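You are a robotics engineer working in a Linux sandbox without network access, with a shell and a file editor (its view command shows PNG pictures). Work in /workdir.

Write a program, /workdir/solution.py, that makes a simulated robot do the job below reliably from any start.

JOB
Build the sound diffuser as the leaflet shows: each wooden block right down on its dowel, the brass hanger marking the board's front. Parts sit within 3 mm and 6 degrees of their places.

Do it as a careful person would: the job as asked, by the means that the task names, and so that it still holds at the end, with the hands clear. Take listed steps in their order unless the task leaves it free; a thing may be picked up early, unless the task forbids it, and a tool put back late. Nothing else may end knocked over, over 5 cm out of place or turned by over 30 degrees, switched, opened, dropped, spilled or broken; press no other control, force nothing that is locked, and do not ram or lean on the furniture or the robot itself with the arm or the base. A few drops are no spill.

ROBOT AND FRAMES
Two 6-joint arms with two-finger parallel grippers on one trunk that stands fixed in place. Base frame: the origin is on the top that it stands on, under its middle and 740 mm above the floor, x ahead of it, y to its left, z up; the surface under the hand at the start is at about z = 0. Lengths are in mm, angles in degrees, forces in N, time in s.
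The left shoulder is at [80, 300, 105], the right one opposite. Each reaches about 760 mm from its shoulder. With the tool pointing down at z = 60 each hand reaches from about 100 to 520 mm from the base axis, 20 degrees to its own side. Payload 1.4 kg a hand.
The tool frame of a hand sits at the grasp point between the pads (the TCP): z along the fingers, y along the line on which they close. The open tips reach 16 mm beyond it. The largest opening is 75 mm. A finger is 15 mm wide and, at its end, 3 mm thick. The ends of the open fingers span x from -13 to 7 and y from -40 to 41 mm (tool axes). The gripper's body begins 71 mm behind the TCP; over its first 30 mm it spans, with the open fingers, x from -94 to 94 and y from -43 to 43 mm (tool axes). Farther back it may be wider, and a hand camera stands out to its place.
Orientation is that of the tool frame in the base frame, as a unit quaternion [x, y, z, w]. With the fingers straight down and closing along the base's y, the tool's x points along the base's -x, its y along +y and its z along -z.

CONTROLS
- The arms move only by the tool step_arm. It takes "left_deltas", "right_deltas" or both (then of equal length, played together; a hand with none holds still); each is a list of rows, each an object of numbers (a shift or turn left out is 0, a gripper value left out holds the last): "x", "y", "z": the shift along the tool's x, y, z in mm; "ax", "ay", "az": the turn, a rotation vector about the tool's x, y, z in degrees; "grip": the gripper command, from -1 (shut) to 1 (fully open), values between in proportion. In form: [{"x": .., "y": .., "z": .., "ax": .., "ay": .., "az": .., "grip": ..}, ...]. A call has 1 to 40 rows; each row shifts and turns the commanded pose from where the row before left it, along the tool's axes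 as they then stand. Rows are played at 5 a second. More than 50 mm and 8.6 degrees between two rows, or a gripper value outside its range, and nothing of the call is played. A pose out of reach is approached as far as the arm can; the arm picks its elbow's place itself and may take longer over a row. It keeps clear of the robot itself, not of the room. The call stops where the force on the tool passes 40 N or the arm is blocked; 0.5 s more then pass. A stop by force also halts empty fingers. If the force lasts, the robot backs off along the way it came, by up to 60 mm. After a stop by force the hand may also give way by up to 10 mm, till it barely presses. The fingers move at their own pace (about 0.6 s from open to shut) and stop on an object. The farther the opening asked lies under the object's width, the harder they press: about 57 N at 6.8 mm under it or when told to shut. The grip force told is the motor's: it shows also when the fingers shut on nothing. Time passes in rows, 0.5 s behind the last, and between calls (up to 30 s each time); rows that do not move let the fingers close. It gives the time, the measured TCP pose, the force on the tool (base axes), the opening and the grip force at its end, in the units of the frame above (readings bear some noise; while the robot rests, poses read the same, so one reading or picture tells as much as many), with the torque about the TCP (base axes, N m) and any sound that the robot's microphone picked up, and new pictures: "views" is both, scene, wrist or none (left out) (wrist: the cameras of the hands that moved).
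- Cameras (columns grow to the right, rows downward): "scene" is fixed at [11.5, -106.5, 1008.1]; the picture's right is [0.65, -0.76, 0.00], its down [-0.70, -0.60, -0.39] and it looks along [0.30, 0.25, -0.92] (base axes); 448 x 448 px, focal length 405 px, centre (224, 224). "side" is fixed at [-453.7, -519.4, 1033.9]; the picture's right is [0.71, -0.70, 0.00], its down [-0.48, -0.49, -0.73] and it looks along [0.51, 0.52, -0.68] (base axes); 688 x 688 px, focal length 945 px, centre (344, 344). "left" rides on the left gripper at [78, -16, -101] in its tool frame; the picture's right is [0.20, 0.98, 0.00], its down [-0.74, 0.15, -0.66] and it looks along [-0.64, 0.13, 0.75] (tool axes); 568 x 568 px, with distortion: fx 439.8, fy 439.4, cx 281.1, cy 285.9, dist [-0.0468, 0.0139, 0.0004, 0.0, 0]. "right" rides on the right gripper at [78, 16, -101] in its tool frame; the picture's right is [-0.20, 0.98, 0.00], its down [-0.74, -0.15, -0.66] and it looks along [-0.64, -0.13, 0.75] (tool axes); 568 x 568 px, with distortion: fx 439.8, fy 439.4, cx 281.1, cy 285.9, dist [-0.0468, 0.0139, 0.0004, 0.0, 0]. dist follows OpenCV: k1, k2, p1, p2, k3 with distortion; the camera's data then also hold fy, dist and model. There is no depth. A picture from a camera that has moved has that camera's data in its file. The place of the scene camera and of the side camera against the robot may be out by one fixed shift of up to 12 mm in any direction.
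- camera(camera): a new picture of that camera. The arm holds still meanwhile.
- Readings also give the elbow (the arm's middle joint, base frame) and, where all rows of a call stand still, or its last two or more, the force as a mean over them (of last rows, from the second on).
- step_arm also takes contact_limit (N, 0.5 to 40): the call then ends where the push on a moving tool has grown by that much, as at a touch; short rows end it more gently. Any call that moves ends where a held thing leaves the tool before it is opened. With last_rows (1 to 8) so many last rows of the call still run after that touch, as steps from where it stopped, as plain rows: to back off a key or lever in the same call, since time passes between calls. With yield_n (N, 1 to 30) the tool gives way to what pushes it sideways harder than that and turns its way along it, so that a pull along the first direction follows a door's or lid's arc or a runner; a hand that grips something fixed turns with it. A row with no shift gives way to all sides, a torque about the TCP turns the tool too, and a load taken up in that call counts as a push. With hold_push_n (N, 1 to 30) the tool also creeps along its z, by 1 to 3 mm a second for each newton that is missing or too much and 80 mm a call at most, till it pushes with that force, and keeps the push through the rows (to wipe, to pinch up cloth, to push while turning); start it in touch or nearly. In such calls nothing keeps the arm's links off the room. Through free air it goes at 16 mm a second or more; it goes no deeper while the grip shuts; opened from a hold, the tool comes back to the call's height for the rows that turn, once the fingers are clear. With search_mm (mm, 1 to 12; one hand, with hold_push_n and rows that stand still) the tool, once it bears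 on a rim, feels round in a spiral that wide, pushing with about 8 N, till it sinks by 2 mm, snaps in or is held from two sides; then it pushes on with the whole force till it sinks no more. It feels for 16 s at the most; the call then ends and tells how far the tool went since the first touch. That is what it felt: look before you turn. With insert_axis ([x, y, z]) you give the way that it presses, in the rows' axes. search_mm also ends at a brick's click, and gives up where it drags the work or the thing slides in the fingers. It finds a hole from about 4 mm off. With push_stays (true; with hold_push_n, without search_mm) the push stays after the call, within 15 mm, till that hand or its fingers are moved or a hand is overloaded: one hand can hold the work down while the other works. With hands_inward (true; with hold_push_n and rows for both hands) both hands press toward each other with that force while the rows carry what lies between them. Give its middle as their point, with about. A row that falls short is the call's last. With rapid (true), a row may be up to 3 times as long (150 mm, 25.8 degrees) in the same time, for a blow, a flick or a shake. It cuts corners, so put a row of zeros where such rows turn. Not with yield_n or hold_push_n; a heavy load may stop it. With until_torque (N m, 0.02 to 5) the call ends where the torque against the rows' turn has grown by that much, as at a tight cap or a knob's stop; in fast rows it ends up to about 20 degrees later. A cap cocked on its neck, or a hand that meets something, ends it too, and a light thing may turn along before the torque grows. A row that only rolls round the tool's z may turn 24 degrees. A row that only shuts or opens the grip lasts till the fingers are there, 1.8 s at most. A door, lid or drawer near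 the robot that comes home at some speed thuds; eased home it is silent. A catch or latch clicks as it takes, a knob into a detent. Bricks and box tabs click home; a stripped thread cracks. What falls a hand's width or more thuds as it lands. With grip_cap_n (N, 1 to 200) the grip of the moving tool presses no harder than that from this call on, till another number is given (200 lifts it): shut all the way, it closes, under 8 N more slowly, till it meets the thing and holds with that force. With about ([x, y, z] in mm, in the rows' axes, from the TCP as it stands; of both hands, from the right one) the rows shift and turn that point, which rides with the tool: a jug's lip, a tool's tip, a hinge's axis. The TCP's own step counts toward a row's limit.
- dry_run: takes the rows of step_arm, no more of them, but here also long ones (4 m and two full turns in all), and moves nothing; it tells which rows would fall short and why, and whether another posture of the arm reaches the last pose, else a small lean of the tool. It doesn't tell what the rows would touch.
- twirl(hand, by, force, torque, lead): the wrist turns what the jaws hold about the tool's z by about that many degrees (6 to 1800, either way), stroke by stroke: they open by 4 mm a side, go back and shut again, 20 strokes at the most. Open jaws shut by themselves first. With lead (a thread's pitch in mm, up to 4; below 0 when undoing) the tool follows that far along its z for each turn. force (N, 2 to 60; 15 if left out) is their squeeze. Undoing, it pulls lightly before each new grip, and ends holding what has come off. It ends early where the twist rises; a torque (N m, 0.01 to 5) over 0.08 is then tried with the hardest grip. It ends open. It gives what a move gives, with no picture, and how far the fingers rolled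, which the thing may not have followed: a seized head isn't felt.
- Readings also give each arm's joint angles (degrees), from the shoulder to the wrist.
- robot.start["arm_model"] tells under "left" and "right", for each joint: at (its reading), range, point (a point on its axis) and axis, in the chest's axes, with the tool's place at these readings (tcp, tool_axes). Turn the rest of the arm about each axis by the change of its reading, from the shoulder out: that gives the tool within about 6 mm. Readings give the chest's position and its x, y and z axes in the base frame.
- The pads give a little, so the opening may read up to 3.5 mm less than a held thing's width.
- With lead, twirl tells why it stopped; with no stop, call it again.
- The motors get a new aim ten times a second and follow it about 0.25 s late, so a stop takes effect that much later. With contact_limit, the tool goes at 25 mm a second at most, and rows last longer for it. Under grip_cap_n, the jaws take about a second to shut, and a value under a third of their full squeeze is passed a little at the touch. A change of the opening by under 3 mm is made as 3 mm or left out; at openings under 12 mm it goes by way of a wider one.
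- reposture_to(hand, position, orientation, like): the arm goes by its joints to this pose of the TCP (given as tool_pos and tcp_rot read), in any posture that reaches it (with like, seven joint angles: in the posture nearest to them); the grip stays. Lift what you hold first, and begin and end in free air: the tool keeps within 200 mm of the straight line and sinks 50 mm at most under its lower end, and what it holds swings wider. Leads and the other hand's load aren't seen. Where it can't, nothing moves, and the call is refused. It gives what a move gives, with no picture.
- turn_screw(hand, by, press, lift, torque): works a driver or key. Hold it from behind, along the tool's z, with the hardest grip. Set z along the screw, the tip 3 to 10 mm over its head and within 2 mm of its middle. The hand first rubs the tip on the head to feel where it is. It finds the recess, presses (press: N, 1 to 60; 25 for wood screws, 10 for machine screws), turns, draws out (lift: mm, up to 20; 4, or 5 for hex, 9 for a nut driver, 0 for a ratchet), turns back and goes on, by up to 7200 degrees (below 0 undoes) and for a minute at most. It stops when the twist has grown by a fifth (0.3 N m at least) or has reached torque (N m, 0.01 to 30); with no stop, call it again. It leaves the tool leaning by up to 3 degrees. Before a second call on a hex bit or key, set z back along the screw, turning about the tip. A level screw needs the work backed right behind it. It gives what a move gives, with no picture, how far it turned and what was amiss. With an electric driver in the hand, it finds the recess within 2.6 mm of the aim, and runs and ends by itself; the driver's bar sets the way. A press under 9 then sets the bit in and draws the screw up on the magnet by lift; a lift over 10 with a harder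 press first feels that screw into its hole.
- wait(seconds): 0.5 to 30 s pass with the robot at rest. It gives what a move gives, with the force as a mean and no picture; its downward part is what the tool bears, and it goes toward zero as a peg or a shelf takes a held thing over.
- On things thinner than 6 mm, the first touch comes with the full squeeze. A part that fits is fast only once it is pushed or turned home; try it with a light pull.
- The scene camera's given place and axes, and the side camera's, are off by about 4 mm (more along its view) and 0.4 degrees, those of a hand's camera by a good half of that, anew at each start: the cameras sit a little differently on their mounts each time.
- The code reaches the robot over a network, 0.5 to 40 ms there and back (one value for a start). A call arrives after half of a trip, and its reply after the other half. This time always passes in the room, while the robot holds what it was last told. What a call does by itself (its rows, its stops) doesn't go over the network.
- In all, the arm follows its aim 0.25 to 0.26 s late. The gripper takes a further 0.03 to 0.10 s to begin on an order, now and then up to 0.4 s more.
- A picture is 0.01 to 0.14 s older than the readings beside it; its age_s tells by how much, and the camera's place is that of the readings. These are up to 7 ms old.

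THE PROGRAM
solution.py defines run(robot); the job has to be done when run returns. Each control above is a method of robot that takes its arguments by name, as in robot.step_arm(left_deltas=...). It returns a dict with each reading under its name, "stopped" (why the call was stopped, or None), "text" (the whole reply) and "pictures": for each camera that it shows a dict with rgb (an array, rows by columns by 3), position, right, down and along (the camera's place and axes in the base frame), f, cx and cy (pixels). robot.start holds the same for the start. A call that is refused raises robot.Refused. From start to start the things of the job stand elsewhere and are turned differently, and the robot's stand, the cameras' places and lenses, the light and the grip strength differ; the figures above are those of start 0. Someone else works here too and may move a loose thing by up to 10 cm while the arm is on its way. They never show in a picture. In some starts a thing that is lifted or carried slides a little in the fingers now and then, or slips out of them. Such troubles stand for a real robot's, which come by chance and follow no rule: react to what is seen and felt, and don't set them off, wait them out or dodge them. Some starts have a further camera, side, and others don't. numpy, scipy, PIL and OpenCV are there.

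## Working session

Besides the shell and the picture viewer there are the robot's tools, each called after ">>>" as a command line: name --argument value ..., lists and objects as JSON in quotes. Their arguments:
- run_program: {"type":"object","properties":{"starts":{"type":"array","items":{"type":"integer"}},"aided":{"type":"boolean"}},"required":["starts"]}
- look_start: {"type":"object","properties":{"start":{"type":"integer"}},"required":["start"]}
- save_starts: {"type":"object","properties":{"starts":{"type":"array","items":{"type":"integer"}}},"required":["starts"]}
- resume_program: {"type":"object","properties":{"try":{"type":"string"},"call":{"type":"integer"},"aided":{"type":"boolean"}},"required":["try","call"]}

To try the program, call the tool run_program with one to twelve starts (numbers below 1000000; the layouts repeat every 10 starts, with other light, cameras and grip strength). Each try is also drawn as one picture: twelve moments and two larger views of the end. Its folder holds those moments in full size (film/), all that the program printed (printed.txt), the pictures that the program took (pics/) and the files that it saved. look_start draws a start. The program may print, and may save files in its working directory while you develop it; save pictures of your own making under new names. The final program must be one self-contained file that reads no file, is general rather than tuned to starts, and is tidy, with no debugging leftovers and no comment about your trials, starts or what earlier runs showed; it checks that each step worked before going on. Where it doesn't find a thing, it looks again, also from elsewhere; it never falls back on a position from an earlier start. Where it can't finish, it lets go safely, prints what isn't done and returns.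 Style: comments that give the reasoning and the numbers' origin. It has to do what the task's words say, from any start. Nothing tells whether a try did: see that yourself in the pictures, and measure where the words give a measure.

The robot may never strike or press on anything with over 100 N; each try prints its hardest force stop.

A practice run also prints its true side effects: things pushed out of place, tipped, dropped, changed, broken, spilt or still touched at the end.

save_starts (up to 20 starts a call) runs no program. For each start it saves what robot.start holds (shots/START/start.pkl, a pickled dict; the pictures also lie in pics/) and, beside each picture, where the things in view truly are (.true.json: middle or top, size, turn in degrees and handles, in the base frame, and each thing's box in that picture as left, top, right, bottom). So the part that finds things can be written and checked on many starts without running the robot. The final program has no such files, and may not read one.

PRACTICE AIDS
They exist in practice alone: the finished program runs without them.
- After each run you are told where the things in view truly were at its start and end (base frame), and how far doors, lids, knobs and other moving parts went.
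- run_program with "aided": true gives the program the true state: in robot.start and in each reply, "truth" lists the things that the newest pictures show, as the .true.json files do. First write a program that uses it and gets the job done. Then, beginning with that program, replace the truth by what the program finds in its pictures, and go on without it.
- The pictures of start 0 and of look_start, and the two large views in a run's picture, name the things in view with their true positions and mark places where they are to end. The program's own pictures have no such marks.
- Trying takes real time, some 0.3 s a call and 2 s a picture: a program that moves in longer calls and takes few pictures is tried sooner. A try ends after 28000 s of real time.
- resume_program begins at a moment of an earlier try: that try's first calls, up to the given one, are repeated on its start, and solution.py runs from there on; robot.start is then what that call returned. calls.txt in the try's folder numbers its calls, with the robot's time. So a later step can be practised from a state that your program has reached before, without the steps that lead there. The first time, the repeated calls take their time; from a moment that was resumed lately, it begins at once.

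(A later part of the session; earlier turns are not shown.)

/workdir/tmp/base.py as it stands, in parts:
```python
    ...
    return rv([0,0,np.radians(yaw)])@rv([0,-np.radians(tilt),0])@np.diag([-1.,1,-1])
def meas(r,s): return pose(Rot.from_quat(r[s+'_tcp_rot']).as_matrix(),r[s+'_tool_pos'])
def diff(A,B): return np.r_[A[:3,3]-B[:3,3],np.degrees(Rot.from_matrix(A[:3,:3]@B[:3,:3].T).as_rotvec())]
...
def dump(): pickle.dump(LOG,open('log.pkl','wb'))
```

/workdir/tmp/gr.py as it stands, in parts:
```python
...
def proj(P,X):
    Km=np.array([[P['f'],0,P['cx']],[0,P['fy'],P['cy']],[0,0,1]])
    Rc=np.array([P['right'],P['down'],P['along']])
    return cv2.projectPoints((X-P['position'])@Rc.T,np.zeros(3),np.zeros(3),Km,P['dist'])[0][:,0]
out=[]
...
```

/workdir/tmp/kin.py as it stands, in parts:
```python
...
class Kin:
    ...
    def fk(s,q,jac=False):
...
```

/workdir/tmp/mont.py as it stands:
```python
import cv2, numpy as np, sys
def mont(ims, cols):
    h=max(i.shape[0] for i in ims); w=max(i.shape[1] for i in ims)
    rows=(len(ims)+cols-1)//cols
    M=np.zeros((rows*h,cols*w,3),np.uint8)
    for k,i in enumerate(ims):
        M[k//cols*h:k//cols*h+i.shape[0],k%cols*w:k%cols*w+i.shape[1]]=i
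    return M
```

View /workdir/tmp/a.png

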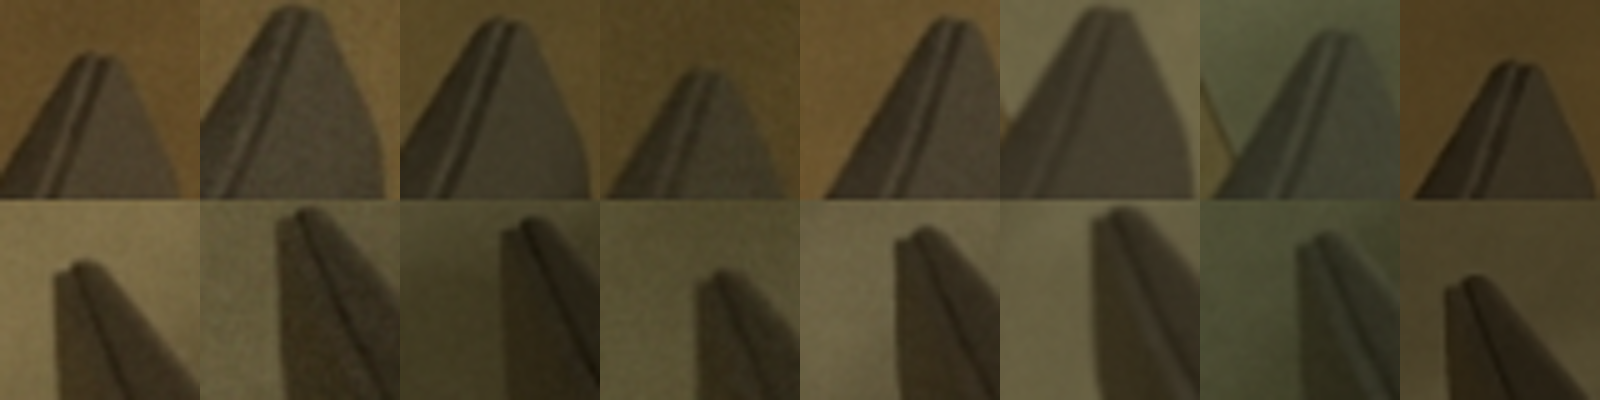

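```bash
mkdir -p /workdir/src; cd /workdir; cat > src/a_geom.py <<'E'
import itertools

import cv2
import numpy as np
from scipy import ndimage
from scipy.spatial.transform import Rotation

# ---------------------------------------------------------------------------
# The kit.  Lengths are in mm; they were measured in close pictures.
# ---------------------------------------------------------------------------
SIDE = 35.0                     # every block is this wide
HEIGHT = {"white": 26.0, "red": 47.0, "blue": 68.0, "black": 89.0}
BLOCK_ROUND = 0.8               # radius of a block's eased edges
G = dict(PITCH=36.4, FLOOR=18.0, RIM=23.4, INNER=73.0, OUTER=82.0, FOOT=4.0, DR=4.0, DT=32.0, DC=2.6, HW=12.8, HZ=7.3, HL=104.0, ROUND=0.8)


# ---------------------------------------------------------------------------
# Poses
# ---------------------------------------------------------------------------
def turn(vector):
    """Rotation matrix of a rotation vector in radians."""
    return cv2.Rodrigues(np.asarray(vector, float))[0]


def turn_vector(matrix):
    return Rotation.from_matrix(matrix).as_rotvec()


def about_z(degrees):
    return turn([0, 0, np.radians(degrees)])


def pose(rotation=np.eye(3), position=(0, 0, 0)):
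    result = np.eye(4)
    result[:3, :3], result[:3, 3] = rotation, position
    return result


def inverse(frame):
    return pose(frame[:3, :3].T, -frame[:3, :3].T @ frame[:3, 3])


def apply(frame, points):
    return np.asarray(points, float) @ frame[:3, :3].T + frame[:3, 3]


def nudged(frame, twist):
    """The frame shifted by twist[:3] and turned about its origin by twist[3:]."""
    return pose(turn(twist[3:]) @ frame[:3, :3], frame[:3, 3] + twist[:3])


def twist_between(goal, frame):
    """The twist that nudges frame onto goal."""
    return np.r_[goal[:3, 3] - frame[:3, 3], turn_vector(goal[:3, :3] @ frame[:3, :3].T)]


def spread(shift, angle):
    """Standard deviations of a twist, from mm and degrees (one value or three)."""
    return np.r_[np.ones(3) * shift, np.radians(np.ones(3) * angle)]


def yaw_of(frame):
    return np.degrees(np.arctan2(frame[1, 0], frame[0, 0]))


def unit(vectors):
    return vectors / (np.linalg.norm(vectors, axis=-1, keepdims=True) + 1e-12)
E
cat > tmp/trk.py <<'E'
import sys; sys.path.insert(0,'/workdir/src')
from a_geom import *
STEP=4.0
def line(a,b,kind=0,step=STEP,gap=2.0):
    a,b=np.asarray(a,float),np.asarray(b,float)
    L=np.linalg.norm(b-a);d=(b-a)/L
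    n=max(1,int(round((L-2*gap)/step)))
    s=gap+(np.arange(n)+.5)*(L-2*gap)/n
    return np.c_[a+s[:,None]*d,np.tile(d,(n,1)),np.full(n,kind)]
def box_edges(lo,hi,eye,r,skip=None):
    lo,hi=np.asarray(lo,float),np.asarray(hi,float);out=[]
    for k in range(3):
        i,j=(k+1)%3,(k+2)%3
        for si,sj in itertools.product((-1,1),repeat=2):
            a=np.zeros(3);a[i]=hi[i] if si>0 else lo[i];a[j]=hi[j] if sj>0 else lo[j];a[k]=lo[k]
            fi,fj=si*(eye[i]-a[i])>0,sj*(eye[j]-a[j])>0
            if not(fi or fj): continue
            o=np.zeros(3);o[i]=si;o[j]=sj
            if skip and skip(o): continue
            b=a.copy();b[k]=hi[k]
            m=unit(o)
            if not(fi and fj):
                m=unit(np.cross(b-a,eye-a));m*=np.sign(m@o)
            out.append(line(a+r*(m-o),b+r*(m-o)))
    return out
class Block:
    def __init__(s,colour,T):
        s.colour=colour;s.pose=T;s.half=np.array([SIDE,SIDE,HEIGHT[colour]])/2
        s.boxes=[(-s.half,s.half)]
    def edges(s,eye): return np.vstack(box_edges(-s.half,s.half,eye,BLOCK_ROUND))
PLAN=['KRBW','WB.K','RKWB','.WBR']
class Board:
    def __init__(s,T,g=G):
        s.pose=T;s.g=g;o,i=g['OUTER'],g['INNER'];f,r,z=g['FLOOR'],g['RIM'],g['FOOT']
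        s.boxes=[((-o,-o,z),(o,o,f)),((-o,-o,f),(-i,o,r)),((i,-o,f),(o,o,r)),((-o,-o,f),(o,-i,r)),((-o,i,f),(o,o,r))]
    def edges(s,eye):
        g=s.g;o,i=g['OUTER'],g['INNER'];f,r,z=g['FLOOR'],g['RIM'],g['FOOT'];p=g['PITCH']
        out=box_edges((-o,-o,z),(o,o,r),eye,g['ROUND'])
        for k in (0,1):
            for sg in (-1,1):
                a=np.array([-i,-i,r]);a[k]=sg*i;b=a.copy();b[1-k]=i
                oo=np.array([0,0,1.]);oo[k]=-sg;m=unit(oo)
                if sg*(eye[k]-a[k])>0:
                    m=unit(np.cross(b-a,eye-a));m*=np.sign(m@oo)
                out.append(line(a+g['ROUND']*(m-oo),b+g['ROUND']*(m-oo)))
        for k in (-p,0,p):
            out+=[line((k,-i,f),(k,i,f),1),line((-i,k,f),(i,k,f),1)]
        h=[(-o,-g['HW'],g['HZ']),(-g['HL'],-g['HW'],g['HZ']),(-g['HL'],g['HW'],g['HZ']),(-o,g['HW'],g['HZ'])]
        out+=[line(h[k],h[k+1]) for k in range(3)]
        for rr in range(4):
            for cc in range(4):
                if PLAN[rr][cc]=='.':continue
                c=np.array([(1.5-rr)*p,(1.5-cc)*p,0]);v=unit((c-eye)*[1,1,0]);w=np.array([-v[1],v[0],0])
                for sg in (-1,1):
                    out.append(line(c+sg*g['DR']*w+[0,0,f],c+sg*g['DR']*w+[0,0,g['DT']-1.5]))
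                out.append(np.r_[c+g['DC']*v+[0,0,g['DT']],w,0][None])
        return np.vstack(out)
def hidden(eye,P,body,slack=1.0):
    Ti=inverse(body.pose);e=apply(Ti,eye);d=apply(Ti,P)-e
    L=np.linalg.norm(d,axis=1);res=np.zeros(len(P),bool)
    d=np.where(np.abs(d)<1e-9,1e-9,d)
    for lo,hi in body.boxes:
        a=(np.asarray(lo)+slack-e)/d;b=(np.asarray(hi)-slack-e)/d
        t0=np.minimum(a,b).max(1);t1=np.maximum(a,b).min(1)
        res|=(t0<t1)&(t1>0)&(t0<1-1.5/L)
    return res
def finger_hulls(w):
    out=[]
    for sg in(-1,1):
        def sec(z,x0,x1,t): return [(x,sg*(w/2+y),z) for x in(x0,x1) for y in(0,t)]
        out.append(np.array(sec(16,-6,6,3)+sec(-22,-40,10,9)))
        out.append(np.array(sec(-22,-40,10,9)+sec(-50,-55,12,21)))
        out.append(np.array(sec(-50,-55,12,21)+sec(-62,-55,14,36)))
    out.append(np.array([(x,y,z) for x in(-94,16) for y in(-60,60) for z in(-62,-85)]))
    out.append(np.array([(x,y,z) for x in(-60,-15) for y in(-60,60) for z in(-45,-85)]))
    return out
class View:
    def __init__(s,pic):
        s.f=np.array([pic['f'],pic.get('fy',pic['f'])]);s.c=np.array([pic['cx'],pic['cy']])
        rgb=np.ascontiguousarray(pic['rgb'])
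        if 'dist' in pic:
            K=np.array([[s.f[0],0,s.c[0]],[0,s.f[1],s.c[1]],[0,0,1]])
            mx,my=cv2.initUndistortRectifyMap(K,np.asarray(pic['dist'],float),None,K,rgb.shape[1::-1],cv2.CV_32FC1)
            rgb=cv2.remap(rgb,mx,my,cv2.INTER_CUBIC,borderMode=cv2.BORDER_REPLICATE)
        s.rgb=rgb.astype(np.float32)
        u,_,v=np.linalg.svd(np.array([pic['right'],pic['down'],pic['along']]).T)
        s.pose=pose(u@v,pic['position'])
        s.mask=np.zeros(rgb.shape[:2],np.uint8)
        l=np.log(cv2.GaussianBlur(s.rgb,(0,0),1.0)+15)
        m=l.mean(2,keepdims=True);l=m+2.0*(l-m)
        gx=cv2.Sobel(l,cv2.CV_32F,1,0)/8;gy=cv2.Sobel(l,cv2.CV_32F,0,1)/8
        xx,yy,xy=(gx*gx).mean(2),(gy*gy).mean(2),(gx*gy).mean(2)
        s.grain=np.dstack([xx-yy,2*xy])/(xx+yy+0.03**2)[...,None]
    def project(s,P,T=None):
        X=apply(inverse(s.pose if T is None else T),P)
        return X[...,:2]/np.maximum(X[...,2:],1)*s.f+s.c
    def mask_fingers(s,mount,w,grow=5):
        s.mask[:]=0
        for h in finger_hulls(w):
            cv2.fillConvexPoly(s.mask,cv2.convexHull(s.project(h,mount).round().astype(np.int32)),1)
        s.mask=cv2.dilate(s.mask,np.ones((2*grow+1,)*2,np.uint8))
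    def samples(s,bodies,others=()):
        eye=s.pose[:3,3];E=[];I=[]
        for k,b in enumerate(bodies):
            e=b.edges(apply(inverse(b.pose),eye));E.append(e);I.append(np.full(len(e),k))
        P=np.vstack([apply(b.pose,e[:,:3]) for b,e in zip(bodies,E)])
        D=np.vstack([e[:,3:6]@b.pose[:3,:3].T for b,e in zip(bodies,E)])
        E=np.vstack(E);I=np.concatenate(I)
        u=s.project(P);h,w=s.mask.shape
        ok=(u>4).all(1)&(u[:,0]<w-5)&(u[:,1]<h-5)&((P-eye)@s.pose[:3,2]>30)
        ui=np.clip(u.round().astype(int),0,[w-1,h-1]);ok&=s.mask[ui[:,1],ui[:,0]]==0
        for k,b in enumerate(list(bodies)+list(others)):
            idx=np.flatnonzero(ok)
            own=I[idx]==k
            ok[idx]&=~np.where(own,hidden(eye,P[idx],b,1.0),hidden(eye,P[idx],b,-0.3) if isinstance(b,Block) else hidden(eye,P[idx],b,.3))
        t=s.project(P+D*STEP/2)-s.project(P-D*STEP/2)
        return dict(idx=np.flatnonzero(ok),local=E[ok,:3],kind=E[ok,6],body=I[ok],P=P[ok],u=u[ok],t=t[ok],n=unit(t[ok])[:,::-1]*[-1,1])
    def strength(s,S,R):
        off=np.arange(-R-3,R+3.01,.5)
        along=np.linspace(-.6,.6,5)
        U=S['u'][:,None,None]+off[None,:,None,None]*S['n'][:,None,None]+along[None,None,:,None]*S['t'][:,None,None]
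        U=U.reshape(len(U),-1,2).astype(np.float32)
        p=cv2.remap(s.rgb,U[...,0],U[...,1],cv2.INTER_LINEAR,borderMode=cv2.BORDER_REPLICATE).reshape(len(U),len(off),5,3).mean(2)
        base=ndimage.gaussian_filter1d(p,8,axis=1,mode='nearest')+15
        g=ndimage.gaussian_filter1d(p,1.6,axis=1,order=1,mode='nearest')*2/base
        m=g.mean(2,keepdims=True);g=np.sqrt(((m+2.0*(g-m))**2).mean(2))
        r=np.maximum((ndimage.gaussian_filter1d(p,2.0,axis=1,order=2,mode='nearest')*4/base).mean(2),0)*2
        return off[6:-6],np.where(S['kind'][:,None]>0,r,g)[:,6:-6]
    def match(s,S,R):
        off,g=s.strength(S,R)
        peak=np.zeros(g.shape,bool);peak[:,1:-1]=(g[:,1:-1]>g[:,:-2])&(g[:,1:-1]>=g[:,2:])
        q=g**2/(g**2+.03**2)
        k=np.argmax(peak*g/(g+.06)*np.exp(-.5*(off/(.6*R))**2),1).clip(1,len(off)-2);i=np.arange(len(g))
        a,b,c=g[i,k-1],g[i,k],g[i,k+1]
        d=off[k]+.5*np.clip(.5*(a-c)/np.minimum(a-2*b+c,-1e-9),-.5,.5)
        return d,q[i,k]*peak[i,k]
    def shifts(s,S,R,blur=1.5):
        a=2*np.arctan2(S['n'][:,1],S['n'][:,0]);w=np.c_[np.cos(a),np.sin(a)].astype(np.float32)
        if not hasattr(s,'soft'): s.soft=cv2.GaussianBlur(s.grain*(s.mask==0)[...,None],(0,0),blur)
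        A=np.pad(s.soft,((R,R),(R,R),(0,0)));sc=np.zeros((2*R+1,2*R+1),np.float32)
        for (x,y),k in zip(S['u'].round().astype(int),w): sc+=A[y:y+2*R+1,x:x+2*R+1]@k
        return sc
def fit(view,cam_sigma,bodies,sigmas,radii=(6,4,3,2,2),prior=None,others=()):
    frames=[view]+list(bodies);sig=np.concatenate([cam_sigma]+list(sigmas))
    prior=prior or [f.pose.copy() for f in frames]
    for R in radii:
        S=view.samples(bodies,others)
        if len(S['u'])<6: return None
        d,q=view.match(S,R)
        X=apply(inverse(view.pose),S['P']);n=S['n']*view.f
        g=np.c_[n/X[:,2:],-(n*X[:,:2]).sum(1)/X[:,2]**2]@view.pose[:3,:3].T
        J=np.zeros((len(d),len(sig)))
        J[:,:6]=-np.c_[g,np.cross(S['P']-view.pose[:3,3],g)]
        for k,b in enumerate(bodies):
            m=S['body']==k;J[m,6*k+6:6*k+12]=np.c_[g[m],np.cross(S['P'][m]-b.pose[:3,3],g[m])]
        J*=sig
        x0=np.concatenate([twist_between(p,f.pose) for p,f in zip(prior,frames)])/sig
        x=np.zeros(len(sig));sc=max(.6,R/4)
        for it in range(6):
            w=q/(1+((d-J@x)/sc)**2)**(1 if it<3 else 1.5)/1.5**2
            Hs=J.T@(J*w[:,None])+np.eye(len(sig));x=np.linalg.solve(Hs,J.T@(w*d)+x0)
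        for k,f in enumerate(frames): f.pose=nudged(f.pose,(x*sig)[6*k:6*k+6])
    S['res']=d-J@x;S['q']=q;S['meas']=S['u']+d[:,None]*S['n'];S['good']=q*np.exp(-.5*(S['res']/.8)**2)
    S['cov']=np.linalg.inv(Hs)*np.outer(sig,sig)
    return S
def acquire(view,bodies,sigmas,cam_sigma,R=60):
    T0=view.pose.copy();P0=[b.pose.copy() for b in bodies];c=[]
    for roll in (-6,-4,-2,0,2,4,6):
        for dz in (-10,0,10):
            view.pose=pose(about_z(roll)@T0[:3,:3],T0[:3,3]+[0,0,dz])
            sc=view.shifts(view.samples(bodies),R);y,x=np.unravel_index(sc.argmax(),sc.shape)
            c.append((sc.max(),view.pose@pose(turn([(y-R)/view.f[1]*.5,-(x-R)/view.f[0]*.5,0]),np.array([R-x,R-y,0])*.5*230/view.f[0])))
    c.sort(key=lambda a:-a[0]);best=None
    for _,T in c[:4]:
        view.pose=T
        for b,p in zip(bodies,P0): b.pose=p
        S=fit(view,cam_sigma,bodies,sigmas,(10,8,6,4,3,2),[T0]+P0)
        if S and (best is None or S['good'].sum()>best[0]['good'].sum()): best=(S,view.pose,[b.pose for b in bodies])
    view.pose=best[1]
    for b,p in zip(bodies,best[2]): b.pose=p
    return best[0]
def draw(view,S,z=2):
    im=cv2.resize((255*(view.rgb[...,::-1]/255)**.7).astype(np.uint8),None,fx=z,fy=z,interpolation=cv2.INTER_CUBIC)
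    for c in cv2.findContours(cv2.resize(view.mask,None,fx=z,fy=z,interpolation=0),cv2.RETR_LIST,cv2.CHAIN_APPROX_SIMPLE)[0]: cv2.polylines(im,[c],True,(255,128,0),1)
    for u,g in zip(S['u'],S['good']):
        cv2.circle(im,tuple((((u+.5)*z-.5)*16).round().astype(int)),20,(0,255,0) if g>.4 else (0,0,255) if g<.1 else (0,255,255),-1,cv2.LINE_AA,4)
    return im
def reading(r,s): return pose(Rotation.from_quat(r[s+'_tcp_rot']).as_matrix(),r[s+'_tool_pos'])
def truth_bodies(th):
    b=[t for t in th if 'board' in t['name']][0];R=about_z(b['yaw']+90)
    out=[Board(pose(R,np.array(b['centre'])*[1,1,0]+R@[11,0,0]))]
    for t in th:
        if 'block' in t['name']:
            c=t['name'].split()[0];out.append(Block(c,pose(about_z(t['yaw']),[*t['centre'][:2],t['centre'][2] if t['foot_top_z'][0]>1 else HEIGHT[c]/2])))
    return out
E
cat > tmp/t1.py <<'E'
import sys,time; sys.path.insert(0,'tmp')
from trk import *
from mont import mont
import pickle
np.set_printoptions(precision=2,suppress=True,linewidth=200)
L=pickle.load(open(sys.argv[1]+'/log.pkl','rb'))
out=[];ims=[]
for r in L[1:]:
    if 'side' not in r or not r['pictures']: continue
    s=r['side'];v=View(r['pictures'][s]);T=reading(r,s);mount=inverse(T)@v.pose;T0=v.pose.copy()
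    v.mask_fingers(mount,r[s+'_gripper_width'])
    B=truth_bodies(r['truth']);t=time.time()
    sg=[spread(1e-3,1e-3)]+[spread([2,2,.5],[.3,.3,2])]*(len(B)-1)
    S=acquire(v,B,sg,spread(10,4))
    d=twist_between(v.pose@inverse(mount),T);d[3:]=np.degrees(d[3:])
    m=S['body']==0
    print(s,len(S['u']),round(S['good'][m].mean(),2),round(S['good'][~m].mean(),2),round(np.median(abs(S['res'])),2),d,np.sqrt(np.diag(S['cov'])[:3]),round(time.time()-t,1))
    out.append(dict(r=r,S=S,T=v.pose,B=B,mount=mount,side=s));ims.append(draw(v,S))
pickle.dump(out,open('tmp/fit_'+sys.argv[1].split('/')[-1]+'.pkl','wb'))
cv2.imwrite('tmp/a.png',mont([ims[3],ims[-6]],2))
E
python3 tmp/t1.py runs/003_start8
```

```text
left 746 0.81 0.8 0.22 [ 1.14  1.72 -0.91  1.63 -0.39 -2.13] [0.6  0.45 0.46] 3.2
left 1092 0.81 0.78 0.21 [ 0.15  1.96 -2.21  1.52 -1.07 -2.26] [0.49 0.4  0.46] 4.3
left 812 0.87 0.84 0.19 [ 1.13  4.37 -2.04  1.71 -0.31 -2.22] [0.32 0.52 0.35] 3.5
left 855 0.82 0.82 0.2 [ 0.82  1.14 -1.76  1.41 -0.82 -2.44] [0.53 0.39 0.4 ] 4.2
left 1267 0.76 0.78 0.23 [ 1.2   3.67 -2.83  2.15 -1.16 -1.98] [0.36 0.54 0.64] 4.9
left 928 0.81 0.8 0.22 [ 0.97  1.44 -1.99  1.45 -0.81 -2.44] [0.55 0.47 0.59] 3.8
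left 802 0.83 0.81 0.18 [ 1.79  4.61 -3.55  1.33 -0.74 -2.29] [0.43 0.76 0.42] 3.5
left 770 0.83 0.86 0.17 [ 0.44  3.15 -2.02  1.5  -0.36 -2.47] [0.38 0.58 0.46] 3.5
left 1069 0.75 0.79 0.29 [ 0.94  5.23 -2.27  2.37 -0.43 -1.94] [0.25 0.55 0.43] 4.1
left 1203 0.73 0.77 0.27 [ 0.61  2.91 -1.53  2.37 -0.92 -1.98] [0.39 0.57 0.64] 4.1
left 1150 0.81 0.79 0.23 [-0.52 -1.86 -0.23  1.02 -0.77 -2.33] [0.71 0.34 0.48] 3.1
left 1231 0.73 0.79 0.24 [ 1.42  3.67 -2.87  2.   -1.08 -1.95] [0.41 0.62 0.69] 2.8
left 1177 0.71 0.8 0.23 [-0.12 -1.86  0.41  0.46 -0.97 -2.12] [0.58 0.33 0.47] 2.9
left 1289 0.7 0.77 0.31 [ 0.3   0.47 -0.48  0.96 -0.81 -1.79] [0.67 0.42 0.52] 2.8
left 1017 0.85 0.8 0.21 [ 0.48  1.06 -1.5   1.62 -0.82 -2.16] [0.63 0.47 0.47] 2.7
left 1065 0.82 0.82 0.18 [ 1.39  4.16 -3.24  1.91 -0.79 -2.2 ] [0.38 0.75 0.56] 2.6
left 878 0.87 0.81 0.2 [ 0.37 -0.64 -1.46  1.36 -0.59 -2.42] [0.66 0.36 0.35] 2.4
left 1007 0.84 0.81 0.2 [ 0.12 -0.36 -0.72  1.44 -0.66 -2.35] [0.55 0.3  0.36] 2.7
left 1141 0.72 0.76 0.25 [ 1.02  4.1  -2.69  2.16 -0.99 -1.96] [0.31 0.46 0.54] 2.8
left 908 0.8 0.82 0.23 [-1.08  6.29 -3.04  1.77 -0.41 -2.36] [0.33 0.54 0.43] 3.1
left 987 0.85 0.79 0.22 [ 0.42 -0.5  -1.69  1.38 -0.56 -2.27] [0.77 0.49 0.47] 2.7
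left 937 0.86 0.79 0.19 [ 0.77  0.14 -1.58  0.97 -0.91 -2.29] [0.63 0.33 0.35] 2.6
right 1204 0.75 0.83 0.27 [ -0.88 -10.35  -4.83  -2.41   1.25  -1.25] [0.58 0.28 0.45] 2.8
right 841 0.79 0.84 0.24 [ 1.19 -9.55 -1.27 -2.48  0.88 -1.13] [0.71 0.34 0.4 ] 2.5
right 1244 0.84 0.8 0.26 [ 1.98 -8.15 -3.39 -2.94  0.78 -1.17] [0.5  0.49 0.58] 3.3
right 1145 0.77 0.84 0.24 [-2.44 -7.82 -2.03 -2.23  1.21 -0.89] [0.81 0.36 0.5 ] 3.0
right 1145 0.74 0.82 0.29 [ 2.15 -9.95 -5.46 -2.81  0.69 -1.13] [0.38 0.39 0.58] 3.4
right 1180 0.68 0.84 0.24 [-3.15 -8.14 -1.26 -1.96  1.63 -0.87] [0.79 0.33 0.47] 2.8
right 1282 0.75 0.84 0.25 [-1.47 -7.95 -3.11 -2.2   1.47 -1.12] [0.62 0.37 0.55] 2.9
right 979 0.78 0.83 0.27 [ 3.   -6.22 -2.99 -3.    0.75 -1.26] [0.46 0.53 0.56] 2.7
right 1031 0.77 0.81 0.28 [ 0.73 -9.64 -5.47 -2.76  0.92 -1.15] [0.42 0.33 0.42] 2.7
right 1020 0.79 0.86 0.26 [  2.15 -10.06  -3.07  -2.65   0.78  -1.07] [0.71 0.46 0.6 ] 2.7
right 971 0.81 0.85 0.22 [ 0.78 -9.93 -3.18 -2.69  0.72 -0.96] [0.73 0.41 0.58] 2.5
right 864 0.79 0.84 0.24 [  0.76 -10.18  -3.62  -2.77   0.79  -0.97] [0.55 0.32 0.37] 2.4
right 1253 0.76 0.83 0.25 [ 3.91 -8.78 -4.73 -2.99  0.36 -1.08] [0.48 0.58 0.77] 3.2
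right 1115 0.78 0.82 0.26 [-1.   -6.87 -0.76 -2.47  1.04 -0.88] [0.66 0.35 0.45] 3.1
right 984 0.82 0.72 0.22 [ 6.4  -6.66 -4.95 -3.34  0.11 -1.17] [0.29 0.52 0.43] 2.6
right 952 0.84 0.84 0.22 [ 2.01 -8.04 -1.97 -2.77  0.6  -0.92] [0.52 0.43 0.5 ] 2.5
right 901 0.82 0.81 0.23 [  3.23 -10.42  -3.49  -2.98   0.44  -1.25] [0.46 0.39 0.58] 3.5
right 1148 0.8 0.84 0.25 [-0.17 -8.41 -3.03 -2.7   0.92 -0.94] [0.55 0.37 0.6 ] 2.7
right 1387 0.74 0.63 0.32 [ 6.01 -8.17 -6.52 -3.23 -0.05 -1.08] [0.37 0.61 0.61] 3.1
right 1072 0.74 0.86 0.22 [-0.58 -8.39 -1.89 -2.48  1.19 -0.89] [0.68 0.39 0.59] 2.7
right 745 0.82 0.85 0.24 [ 0.38 -6.28 -1.64 -2.66  1.32 -1.01] [0.58 0.41 0.46] 2.1
right 1152 0.75 0.85 0.27 [-0.96 -9.61 -4.38 -2.4   1.34 -1.1 ] [0.55 0.26 0.42] 2.6
right 1190 0.7 0.83 0.29 [-2.92 -8.49 -5.45 -1.73  2.03 -1.32] [0.74 0.33 0.63] 2.6
```

View /workdir/tmp/a.png

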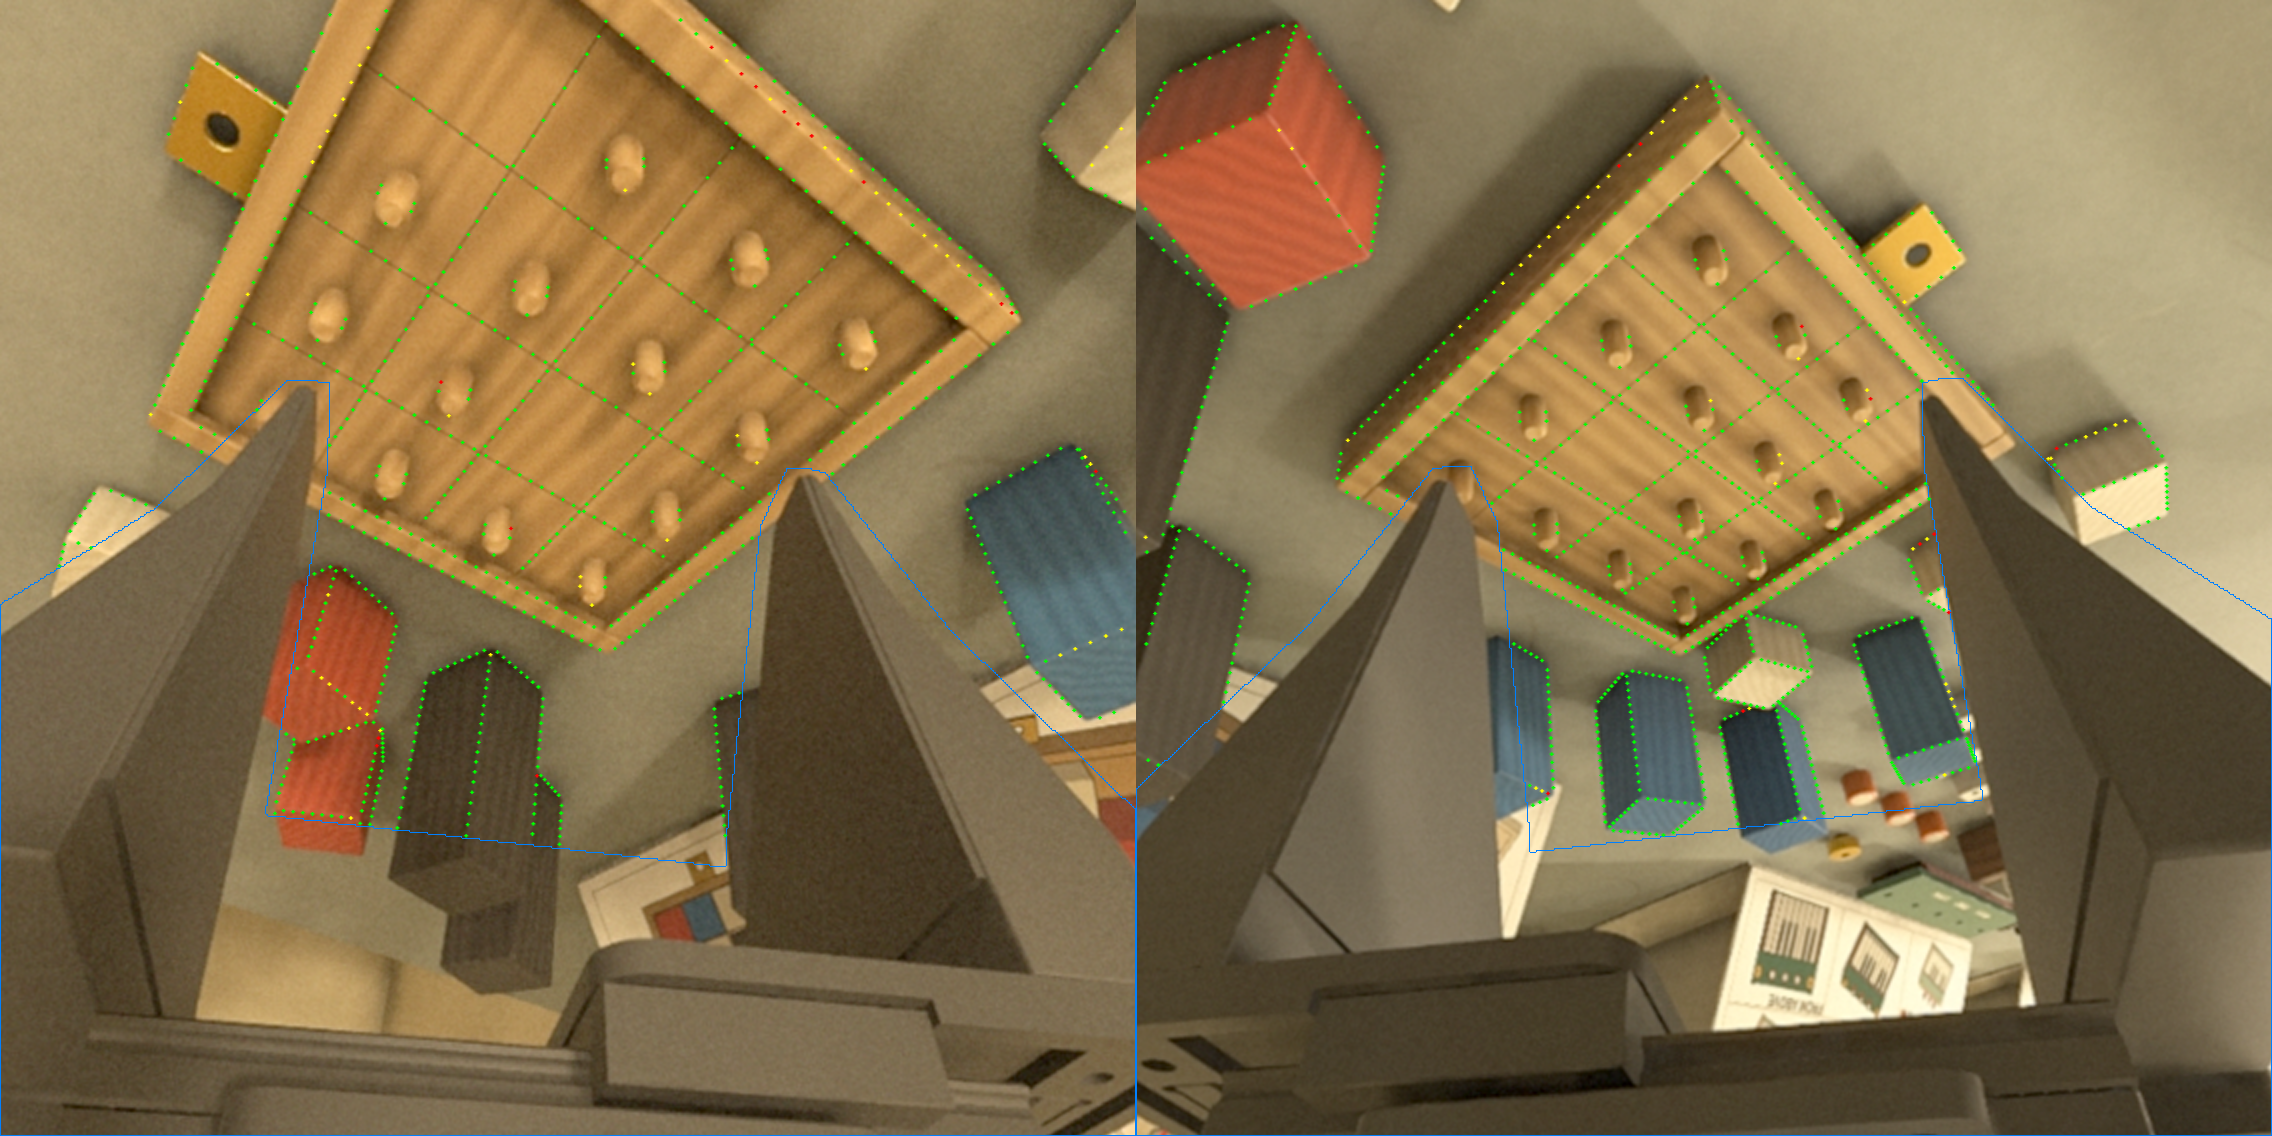

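```bash
cd /workdir; cat > tmp/t2.py <<'E'
import sys,time; sys.path.insert(0,'tmp')
import trk
from trk import *
import pickle
np.set_printoptions(precision=2,suppress=True,linewidth=200)
D=pickle.load(open('tmp/fit_003_start8.pkl','rb'))
keys=list(G)+['BR','white','red','blue','black']
def getp(): return np.array(list(G.values())+[trk.BLOCK_ROUND]+list(HEIGHT.values()))
def setp(p):
    for k,v in zip(keys,p):
        if k in G:G[k]=v
        elif k=='BR':trk.BLOCK_ROUND=v
        else:HEIGHT[k]=v
def rebuild(B): return [Board(B[0].pose)]+[Block(b.colour,pose(b.pose[:3,:3],[*b.pose[:2,3],HEIGHT[b.colour]/2])) for b in B[1:]]
def allP(v,B): return np.vstack([apply(b.pose,b.edges(apply(inverse(b.pose),v.pose[:3,3]))[:,:3]) for b in B])
for d in D:
    d['v']=v=View(d['r']['pictures'][d['side']]);v.mask_fingers(d['mount'],75);v.pose=d['T']
Bs=rebuild(D[0]['B']);Bs=rebuild(truth_bodies(D[0]['r']['truth']))
for it in range(4):
    p0=getp();n=len(p0)+14*3;H=np.eye(n)*1.;g=np.zeros(n);tot=[]
    for d in D:
        v=d['v'];B=rebuild(Bs)
        S=fit(v,spread(10,4),B,[spread(1e-3,1e-3)]+[spread([1,1,.001],[.001,.001,1]) if it==0 else spread(1e-3,1e-3)]*14,(3,2,2));d['T']=v.pose
        B=rebuild(Bs);P=allP(v,B)
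        S=v.samples(B);dd,q=v.match(S,3);idx=S['idx'];w=q/(1+(dd/(1.5 if it==0 else .6))**2)**1.5
        def U(P): return (v.project(P[idx])*S['n']).sum(1)
        u0=U(P);J=np.zeros((len(idx),n));Jc=[]
        for k in range(len(p0)):
            p=p0.copy();p[k]+=1e-4;setp(p);P2=allP(v,rebuild(Bs));setp(p0)
            if len(P2)==len(P): J[:,k]=(U(P2)-u0)/1e-4
        for k in range(14):
            m=S['body']==k+1
            for a,ax in enumerate((0,1,5)):
                t=np.zeros(6);t[ax]=1e-4 if ax<3 else 1e-4/57
                J[m,len(p0)+3*k+a]=((v.project(apply(nudged(B[k+1].pose,t),S['local'][m]))*S['n'][m]).sum(1)-u0[m])/1e-4
        for a in range(6):
            t=np.zeros(6);t[a]=1e-5;Jc.append(((v.project(P[idx],nudged(v.pose,t))*S['n']).sum(1)-u0)/1e-5)
        Jc=np.array(Jc).T;sw=np.sqrt(w)[:,None];Q,_=np.linalg.qr(Jc*sw);A=J*sw;A-=Q@(Q.T@A)
        H+=A.T@A;g+=A.T@(dd*sw[:,0]);tot.append(np.median(abs(dd)))
    x=np.linalg.solve(H,g);setp(p0+x[:len(p0)])
    for k in range(14):
        e=x[len(p0)+3*k:][:3];Bs[k+1].pose=nudged(Bs[k+1].pose,np.r_[e[:2],0,0,0,e[2]/57])
    print(np.mean(tot),dict(zip(keys,getp().round(2).tolist())))
tb=truth_bodies(D[0]['r']['truth']);c=tb[0].pose[:2,3]
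a=np.array([b.pose[:2,3]-c for b in Bs[1:]]);b=np.array([b.pose[:2,3]-c for b in tb[1:]])
za=a[:,0]+1j*a[:,1];zb=b[:,0]+1j*b[:,1];k=np.polyfit(za,zb,1);print('true/est scale',abs(k[0]),np.degrees(np.angle(k[0])),k[1],abs(np.polyval(k,za)-zb))
for d in D: del d['v']
pickle.dump(D,open('tmp/fit_003b.pkl','wb'))
E
python3 tmp/t2.py
cat > tmp/t3.py <<'E'
import sys; sys.path.insert(0,'tmp')
from trk import *
from kin import Kin
import pickle
np.set_printoptions(precision=2,suppress=True,linewidth=200)
D=pickle.load(open('tmp/fit_003b.pkl','rb'));st=pickle.load(open('shots/8/start.pkl','rb'))
for side in('left','right'):
    k=Kin(st,side);A=[];Y=[];fe=[];Q=[]
    for d in D:
        if d['side']!=side:continue
        T=reading(d['r'],side);q=np.radians(np.delete(d['r'][side+'_joint angles'],2));F,J,_=k.fk(q,True)
        fe.append(twist_between(T,F)*[1,1,1,57,57,57]);Q.append(np.degrees(q))
        Y.append(twist_between(d['T']@inverse(d['mount']),T));R=T[:3,:3];p=T[:3,3]-[296,41,0]
        M=np.zeros((6,6));M[:3,:3]=R;M[3:,3:]=R
        W=np.zeros((6,3));W[0,0]=W[1,1]=1;W[5,2]=1;W[:2,2]=-p[1],p[0]
        A.append(np.c_[J,M,W])
    A=np.array(A);Y=np.array(Y);w=1/spread(.3,.1)
    print('fk-read',np.mean(fe,0),np.std(fe,0))
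    sig=np.r_[np.radians([2]*6),spread(1.5,.3),1,1,.01]
    Aw=(A*w[None,:,None]).reshape(-1,15)*sig;x=np.linalg.solve(Aw.T@Aw+np.eye(15),Aw.T@(Y*w).ravel())*sig
    res=(Y-A@x);print(side,np.degrees(x[:6]),x[6:9],np.degrees(x[9:12]),x[12:],'res',(res*[1,1,1,57,57,57]).std(0))
    for r,a,q in zip(res,A,Q): print(r*[1,1,1,57,57,57],np.degrees(np.linalg.solve(a[:,:6],r)),q.round(0))
E
python3 tmp/t3.py
```

```text
0.3562563177715573 {'PITCH': 36.43, 'FLOOR': 18.31, 'RIM': 23.6, 'INNER': 73.19, 'OUTER': 81.97, 'FOOT': 3.5, 'DR': 3.95, 'DT': 31.35, 'DC': 3.0, 'HW': 12.98, 'HZ': 7.77, 'HL': 104.0, 'ROUND': 0.15, 'BR': 1.22, 'white': 26.11, 'red': 47.24, 'blue': 68.04, 'black': 89.18}
0.22292206386725108 {'PITCH': 36.49, 'FLOOR': 18.35, 'RIM': 23.61, 'INNER': 73.27, 'OUTER': 82.05, 'FOOT': 3.49, 'DR': 3.96, 'DT': 31.31, 'DC': 3.02, 'HW': 13.1, 'HZ': 7.92, 'HL': 104.15, 'ROUND': 0.07, 'BR': 1.24, 'white': 26.16, 'red': 47.32, 'blue': 68.02, 'black': 89.17}
0.20685739252302382 {'PITCH': 36.52, 'FLOOR': 18.35, 'RIM': 23.6, 'INNER': 73.32, 'OUTER': 82.09, 'FOOT': 3.48, 'DR': 3.97, 'DT': 31.3, 'DC': 3.02, 'HW': 13.15, 'HZ': 7.96, 'HL': 104.23, 'ROUND': 0.03, 'BR': 1.23, 'white': 26.17, 'red': 47.34, 'blue': 68.02, 'black': 89.15}
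0.20119626025358836 {'PITCH': 36.53, 'FLOOR': 18.35, 'RIM': 23.59, 'INNER': 73.34, 'OUTER': 82.12, 'FOOT': 3.48, 'DR': 3.97, 'DT': 31.31, 'DC': 3.01, 'HW': 13.18, 'HZ': 7.97, 'HL': 104.26, 'ROUND': 0.01, 'BR': 1.22, 'white': 26.17, 'red': 47.35, 'blue': 68.01, 'black': 89.14}
true/est scale 0.9963906521389968 0.2509141851370337 (0.3887785049239342-0.1562867054502932j) [0.32 0.66 0.25 0.29 0.39 0.2  0.39 0.49 0.44 0.52 0.2  0.38 0.48 0.5 ]
fk-read [-0.13 -0.15  0.34 -0.02  0.   -0.01] [0.19 0.22 0.25 0.06 0.06 0.07]
left [ 0.5   0.    0.74  0.03  0.87 -2.  ] [-2.14  0.93 -1.96] [-0.47 -0.15  0.01] [-0.01 -0.03 -0.  ] res [0.59 0.36 0.82 0.14 0.09 0.14]
[ 0.45  0.65  0.01 -0.07  0.1   0.26] [-0.22  0.02 -0.04  0.05 -0.12  0.05] [44. 13. 90. 74. 97. -8.]
[-0.6  -0.18  0.5   0.1  -0.03 -0.2 ] [ 0.16 -0.01 -0.12  0.18  0.08 -0.07] [40.  2. 97. 66. 81. -9.]
[ 0.95  0.17 -0.57 -0.17 -0.02  0.18] [-0.2  -0.04  0.17 -0.27 -0.09 -0.01] [50. 16. 86. 76. 99. 42.]
[-0.09 -0.24  0.13  0.16 -0.04 -0.05] [ 0.11  0.1  -0.15  0.13  0.15  0.05] [ 44.  14.  87.  74.  85. -15.]
[-1.    0.18 -0.9   0.17 -0.02 -0.06] [ 0.28 -0.04  0.22  0.    0.16  0.19] [ 63. -16. 108.  70. 102.  28.]
[-0.52 -0.65  0.3   0.08 -0.08 -0.08] [ 0.24  0.01 -0.09  0.06  0.13  0.15] [42.  3. 97. 75. 84. -5.]
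[ 0.87 -0.06 -0.73 -0.02 -0.12  0.22] [-0.08 -0.01  0.15 -0.25  0.09  0.14] [52. 18. 79. 80. 86. 38.]
[-0.57 -0.41 -0.1  -0.09  0.03 -0.01] [ 0.08 -0.07  0.1  -0.08 -0.08  0.07] [46. 12. 90. 77. 89. 24.]
[ 0.29  0.52 -1.7   0.03 -0.09  0.15] [-0.04 -0.08  0.48 -0.36  0.09  0.12] [ 68.   2.  98.  79. 114.  74.]
[-0.87 -0.13 -0.17  0.03 -0.05 -0.28] [ 0.28 -0.12  0.1   0.01  0.05 -0.02] [ 54. -28. 121.  66. 102.  24.]
[-0.15 -0.52  1.41  0.02 -0.08 -0.06] [ 0.13  0.02 -0.34  0.25  0.06  0.06] [ 32.   5.  90.  80.  82. -61.]
[-0.7   0.09 -0.36  0.03 -0.08 -0.04] [ 0.24 -0.14  0.16 -0.04  0.14  0.16] [ 53. -24. 116.  70.  91.  28.]
[ 1.36 -0.69  1.75 -0.24 -0.16 -0.08] [-0.03  0.17 -0.6   0.27 -0.2  -0.12] [ 12.  13.  88.  79.  66. -80.]
[ 0.54  0.38  1.37 -0.3  -0.04  0.09] [-0.35 -0.01 -0.27  0.22 -0.33 -0.21] [ 19. -15. 114.  69.  71. -53.]
[-0.24  0.29 -0.22  0.1   0.08  0.05] [-0.    0.03  0.01  0.09  0.02  0.05] [ 48.   7.  87.  73.  93. -20.]
[-0.15 -0.18 -1.11  0.16 -0.09  0.13] [ 0.13  0.06  0.18 -0.13  0.19  0.24] [59.  7. 87. 80. 95. 44.]
[-0.01 -0.15 -0.08  0.19  0.05  0.02] [ 0.07  0.19 -0.19  0.18  0.11  0.08] [ 46.  13.  87.  76.  92. -39.]
[ 0.02 -0.24  0.84  0.1   0.08 -0.11] [ 0.06  0.16 -0.37  0.35  0.03 -0.06] [ 35.   6.  94.  70.  84. -40.]
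[-0.14  0.18 -0.17  0.02 -0.05 -0.2 ] [ 0.01 -0.08  0.09 -0.05 -0.02 -0.19] [ 49. -24. 123.  58.  94.  24.]
[ 0.24  0.35 -0.48 -0.08 -0.32  0.05] [ 0.04 -0.28  0.41 -0.38  0.22  0.08] [52.  6. 96. 74. 96. 80.]
[-0.1   0.28 -0.47  0.22  0.1   0.19] [-0.    0.18 -0.08  0.16  0.07  0.19] [ 52.  11.  85.  81.  96. -40.]
[ 0.43  0.36  0.44  0.17 -0.07  0.06] [-0.01  0.08 -0.21  0.17  0.18  0.05] [ 40.  15.  83.  80.  78. -45.]
fk-read [-0.06 -0.05  0.34  0.03  0.   -0.01] [0.24 0.18 0.22 0.06 0.07 0.06]
right [-1.   -0.03  1.14  1.72  0.75  0.62] [ 0.03  2.5  -3.06] [ 0.42 -0.13 -0.07] [3.51 4.49 0.01] res [0.51 0.56 0.74 0.12 0.11 0.11]
[ 0.62 -0.83  0.29 -0.1   0.09 -0.09] [-0.17  0.11 -0.22  0.25 -0.01 -0.07] [ 44.   7.  91.  63.  84. -38.]
[ 1.18 -0.39 -0.07  0.15  0.09 -0.24] [-0.26  0.09 -0.14 -0.01 -0.17 -0.01] [ 50.  25.  72.  79.  91. -33.]
[-0.18 -0.29 -0.28 -0.07 -0.12 -0.1 ] [ 0.07 -0.11  0.19 -0.1   0.18  0.13] [53. 10. 83. 74. 85.  7.]
[-0.77  0.7   0.83  0.13  0.08  0.09] [ 0.1  -0.02 -0.18  0.17 -0.14  0.04] [ 42.  13.  80.  77.  87. -41.]
[ 0.55 -0.63 -0.56  0.01  0.13  0.08] [-0.25 -0.02  0.13 -0.09 -0.23 -0.26] [ 59.  -7. 111.  54.  97.   3.]
[ 0.13  0.71  1.38 -0.02 -0.1   0.11] [ 0.12  0.08 -0.42  0.26  0.06  0.  ] [ 30.  17.  79.  78.  72. -69.]
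[ 0.07 -0.41  0.74  0.14 -0.02 -0.05] [-0.13 -0.12 -0.03  0.06 -0.11 -0.05] [ 38.  -0.  96.  69.  80. -23.]
[ 0.34  0.43  0.13  0.08 -0.21 -0.21] [ 0.06 -0.08  0.05 -0.17  0.16  0.24] [51.  6. 92. 71. 89. 34.]
[ 0.11 -0.05 -0.23 -0.18  0.02  0.07] [ 0.03  0.15 -0.16  0.17  0.08 -0.08] [ 53.  12.  90.  58.  89. -13.]
[ 0.06 -0.56 -0.33 -0.01  0.19 -0.1 ] [-0.13  0.01  0.05  0.06 -0.16 -0.01] [ 58.  17.  75.  78.  94. -22.]
[-0.53  0.09 -0.25 -0.15  0.05  0.06] [ 0.1   0.09 -0.06  0.12  0.05  0.03] [ 55.  17.  75.  78.  88. -34.]
[ 0.    0.27 -0.11 -0.26 -0.01  0.1 ] [ 0.1   0.26 -0.33  0.28  0.16 -0.04] [ 53.  22.  77.  69.  86. -34.]
[-0.41 -0.77 -0.62  0.06  0.02  0.08] [-0.02 -0.26  0.35 -0.15 -0.07 -0.08] [ 66. -12. 105.  68.  96.  25.]
[-0.39  1.09  0.59  0.07 -0.16  0.05] [ 0.19 -0.04 -0.09 -0.06  0.06  0.13] [ 42.  22.  72.  82.  81. -26.]
[ 0.16  0.52 -1.54 -0.07 -0.19 -0.11] [ 0.12  0.08  0.26 -0.29  0.23  0.21] [ 66.  13.  84.  76. 109.  70.]
[-0.12  0.49 -0.61  0.07 -0.05  0.  ] [ 0.06 -0.02  0.16 -0.22  0.01  0.06] [56. 21. 77. 77. 93. -4.]
[ 0.88 -0.55 -0.54 -0.21 -0.04 -0.19] [-0.11  0.15 -0.06  0.07  0.16  0.06] [ 59.  13.  87.  69.  88. -12.]
[-0.84  0.43  0.05 -0.03 -0.13  0.13] [ 0.23 -0.1   0.1  -0.07  0.13  0.07] [ 49.   7.  90.  70.  80. -14.]
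[-0.63 -0.16 -1.39 -0.13 -0.06  0.06] [ 0.18 -0.01  0.31 -0.16  0.13  0.08] [ 74.  -7. 102.  65. 106.  48.]
[-0.07  0.45  0.54  0.05 -0.01  0.09] [ 0.06  0.03 -0.15  0.08 -0.04 -0.03] [ 45.   1.  98.  72.  80. -32.]
[0.07 0.77 0.36 0.15 0.03 0.01] [ 0.02  0.06 -0.16  0.01 -0.13  0.02] [44. 22. 77. 73. 86.  6.]
[ 0.59 -0.16 -0.09 -0.14  0.07  0.  ] [-0.06  0.22 -0.27  0.21  0.04 -0.07] [ 42.  13.  86.  67.  78. -37.]
[-0.51 -0.74  1.56 -0.03 -0.16 -0.11] [-0.03 -0.25 -0.13  0.22  0.12  0.05] [ 26.  -6.  99.  66.  55. -57.]
```

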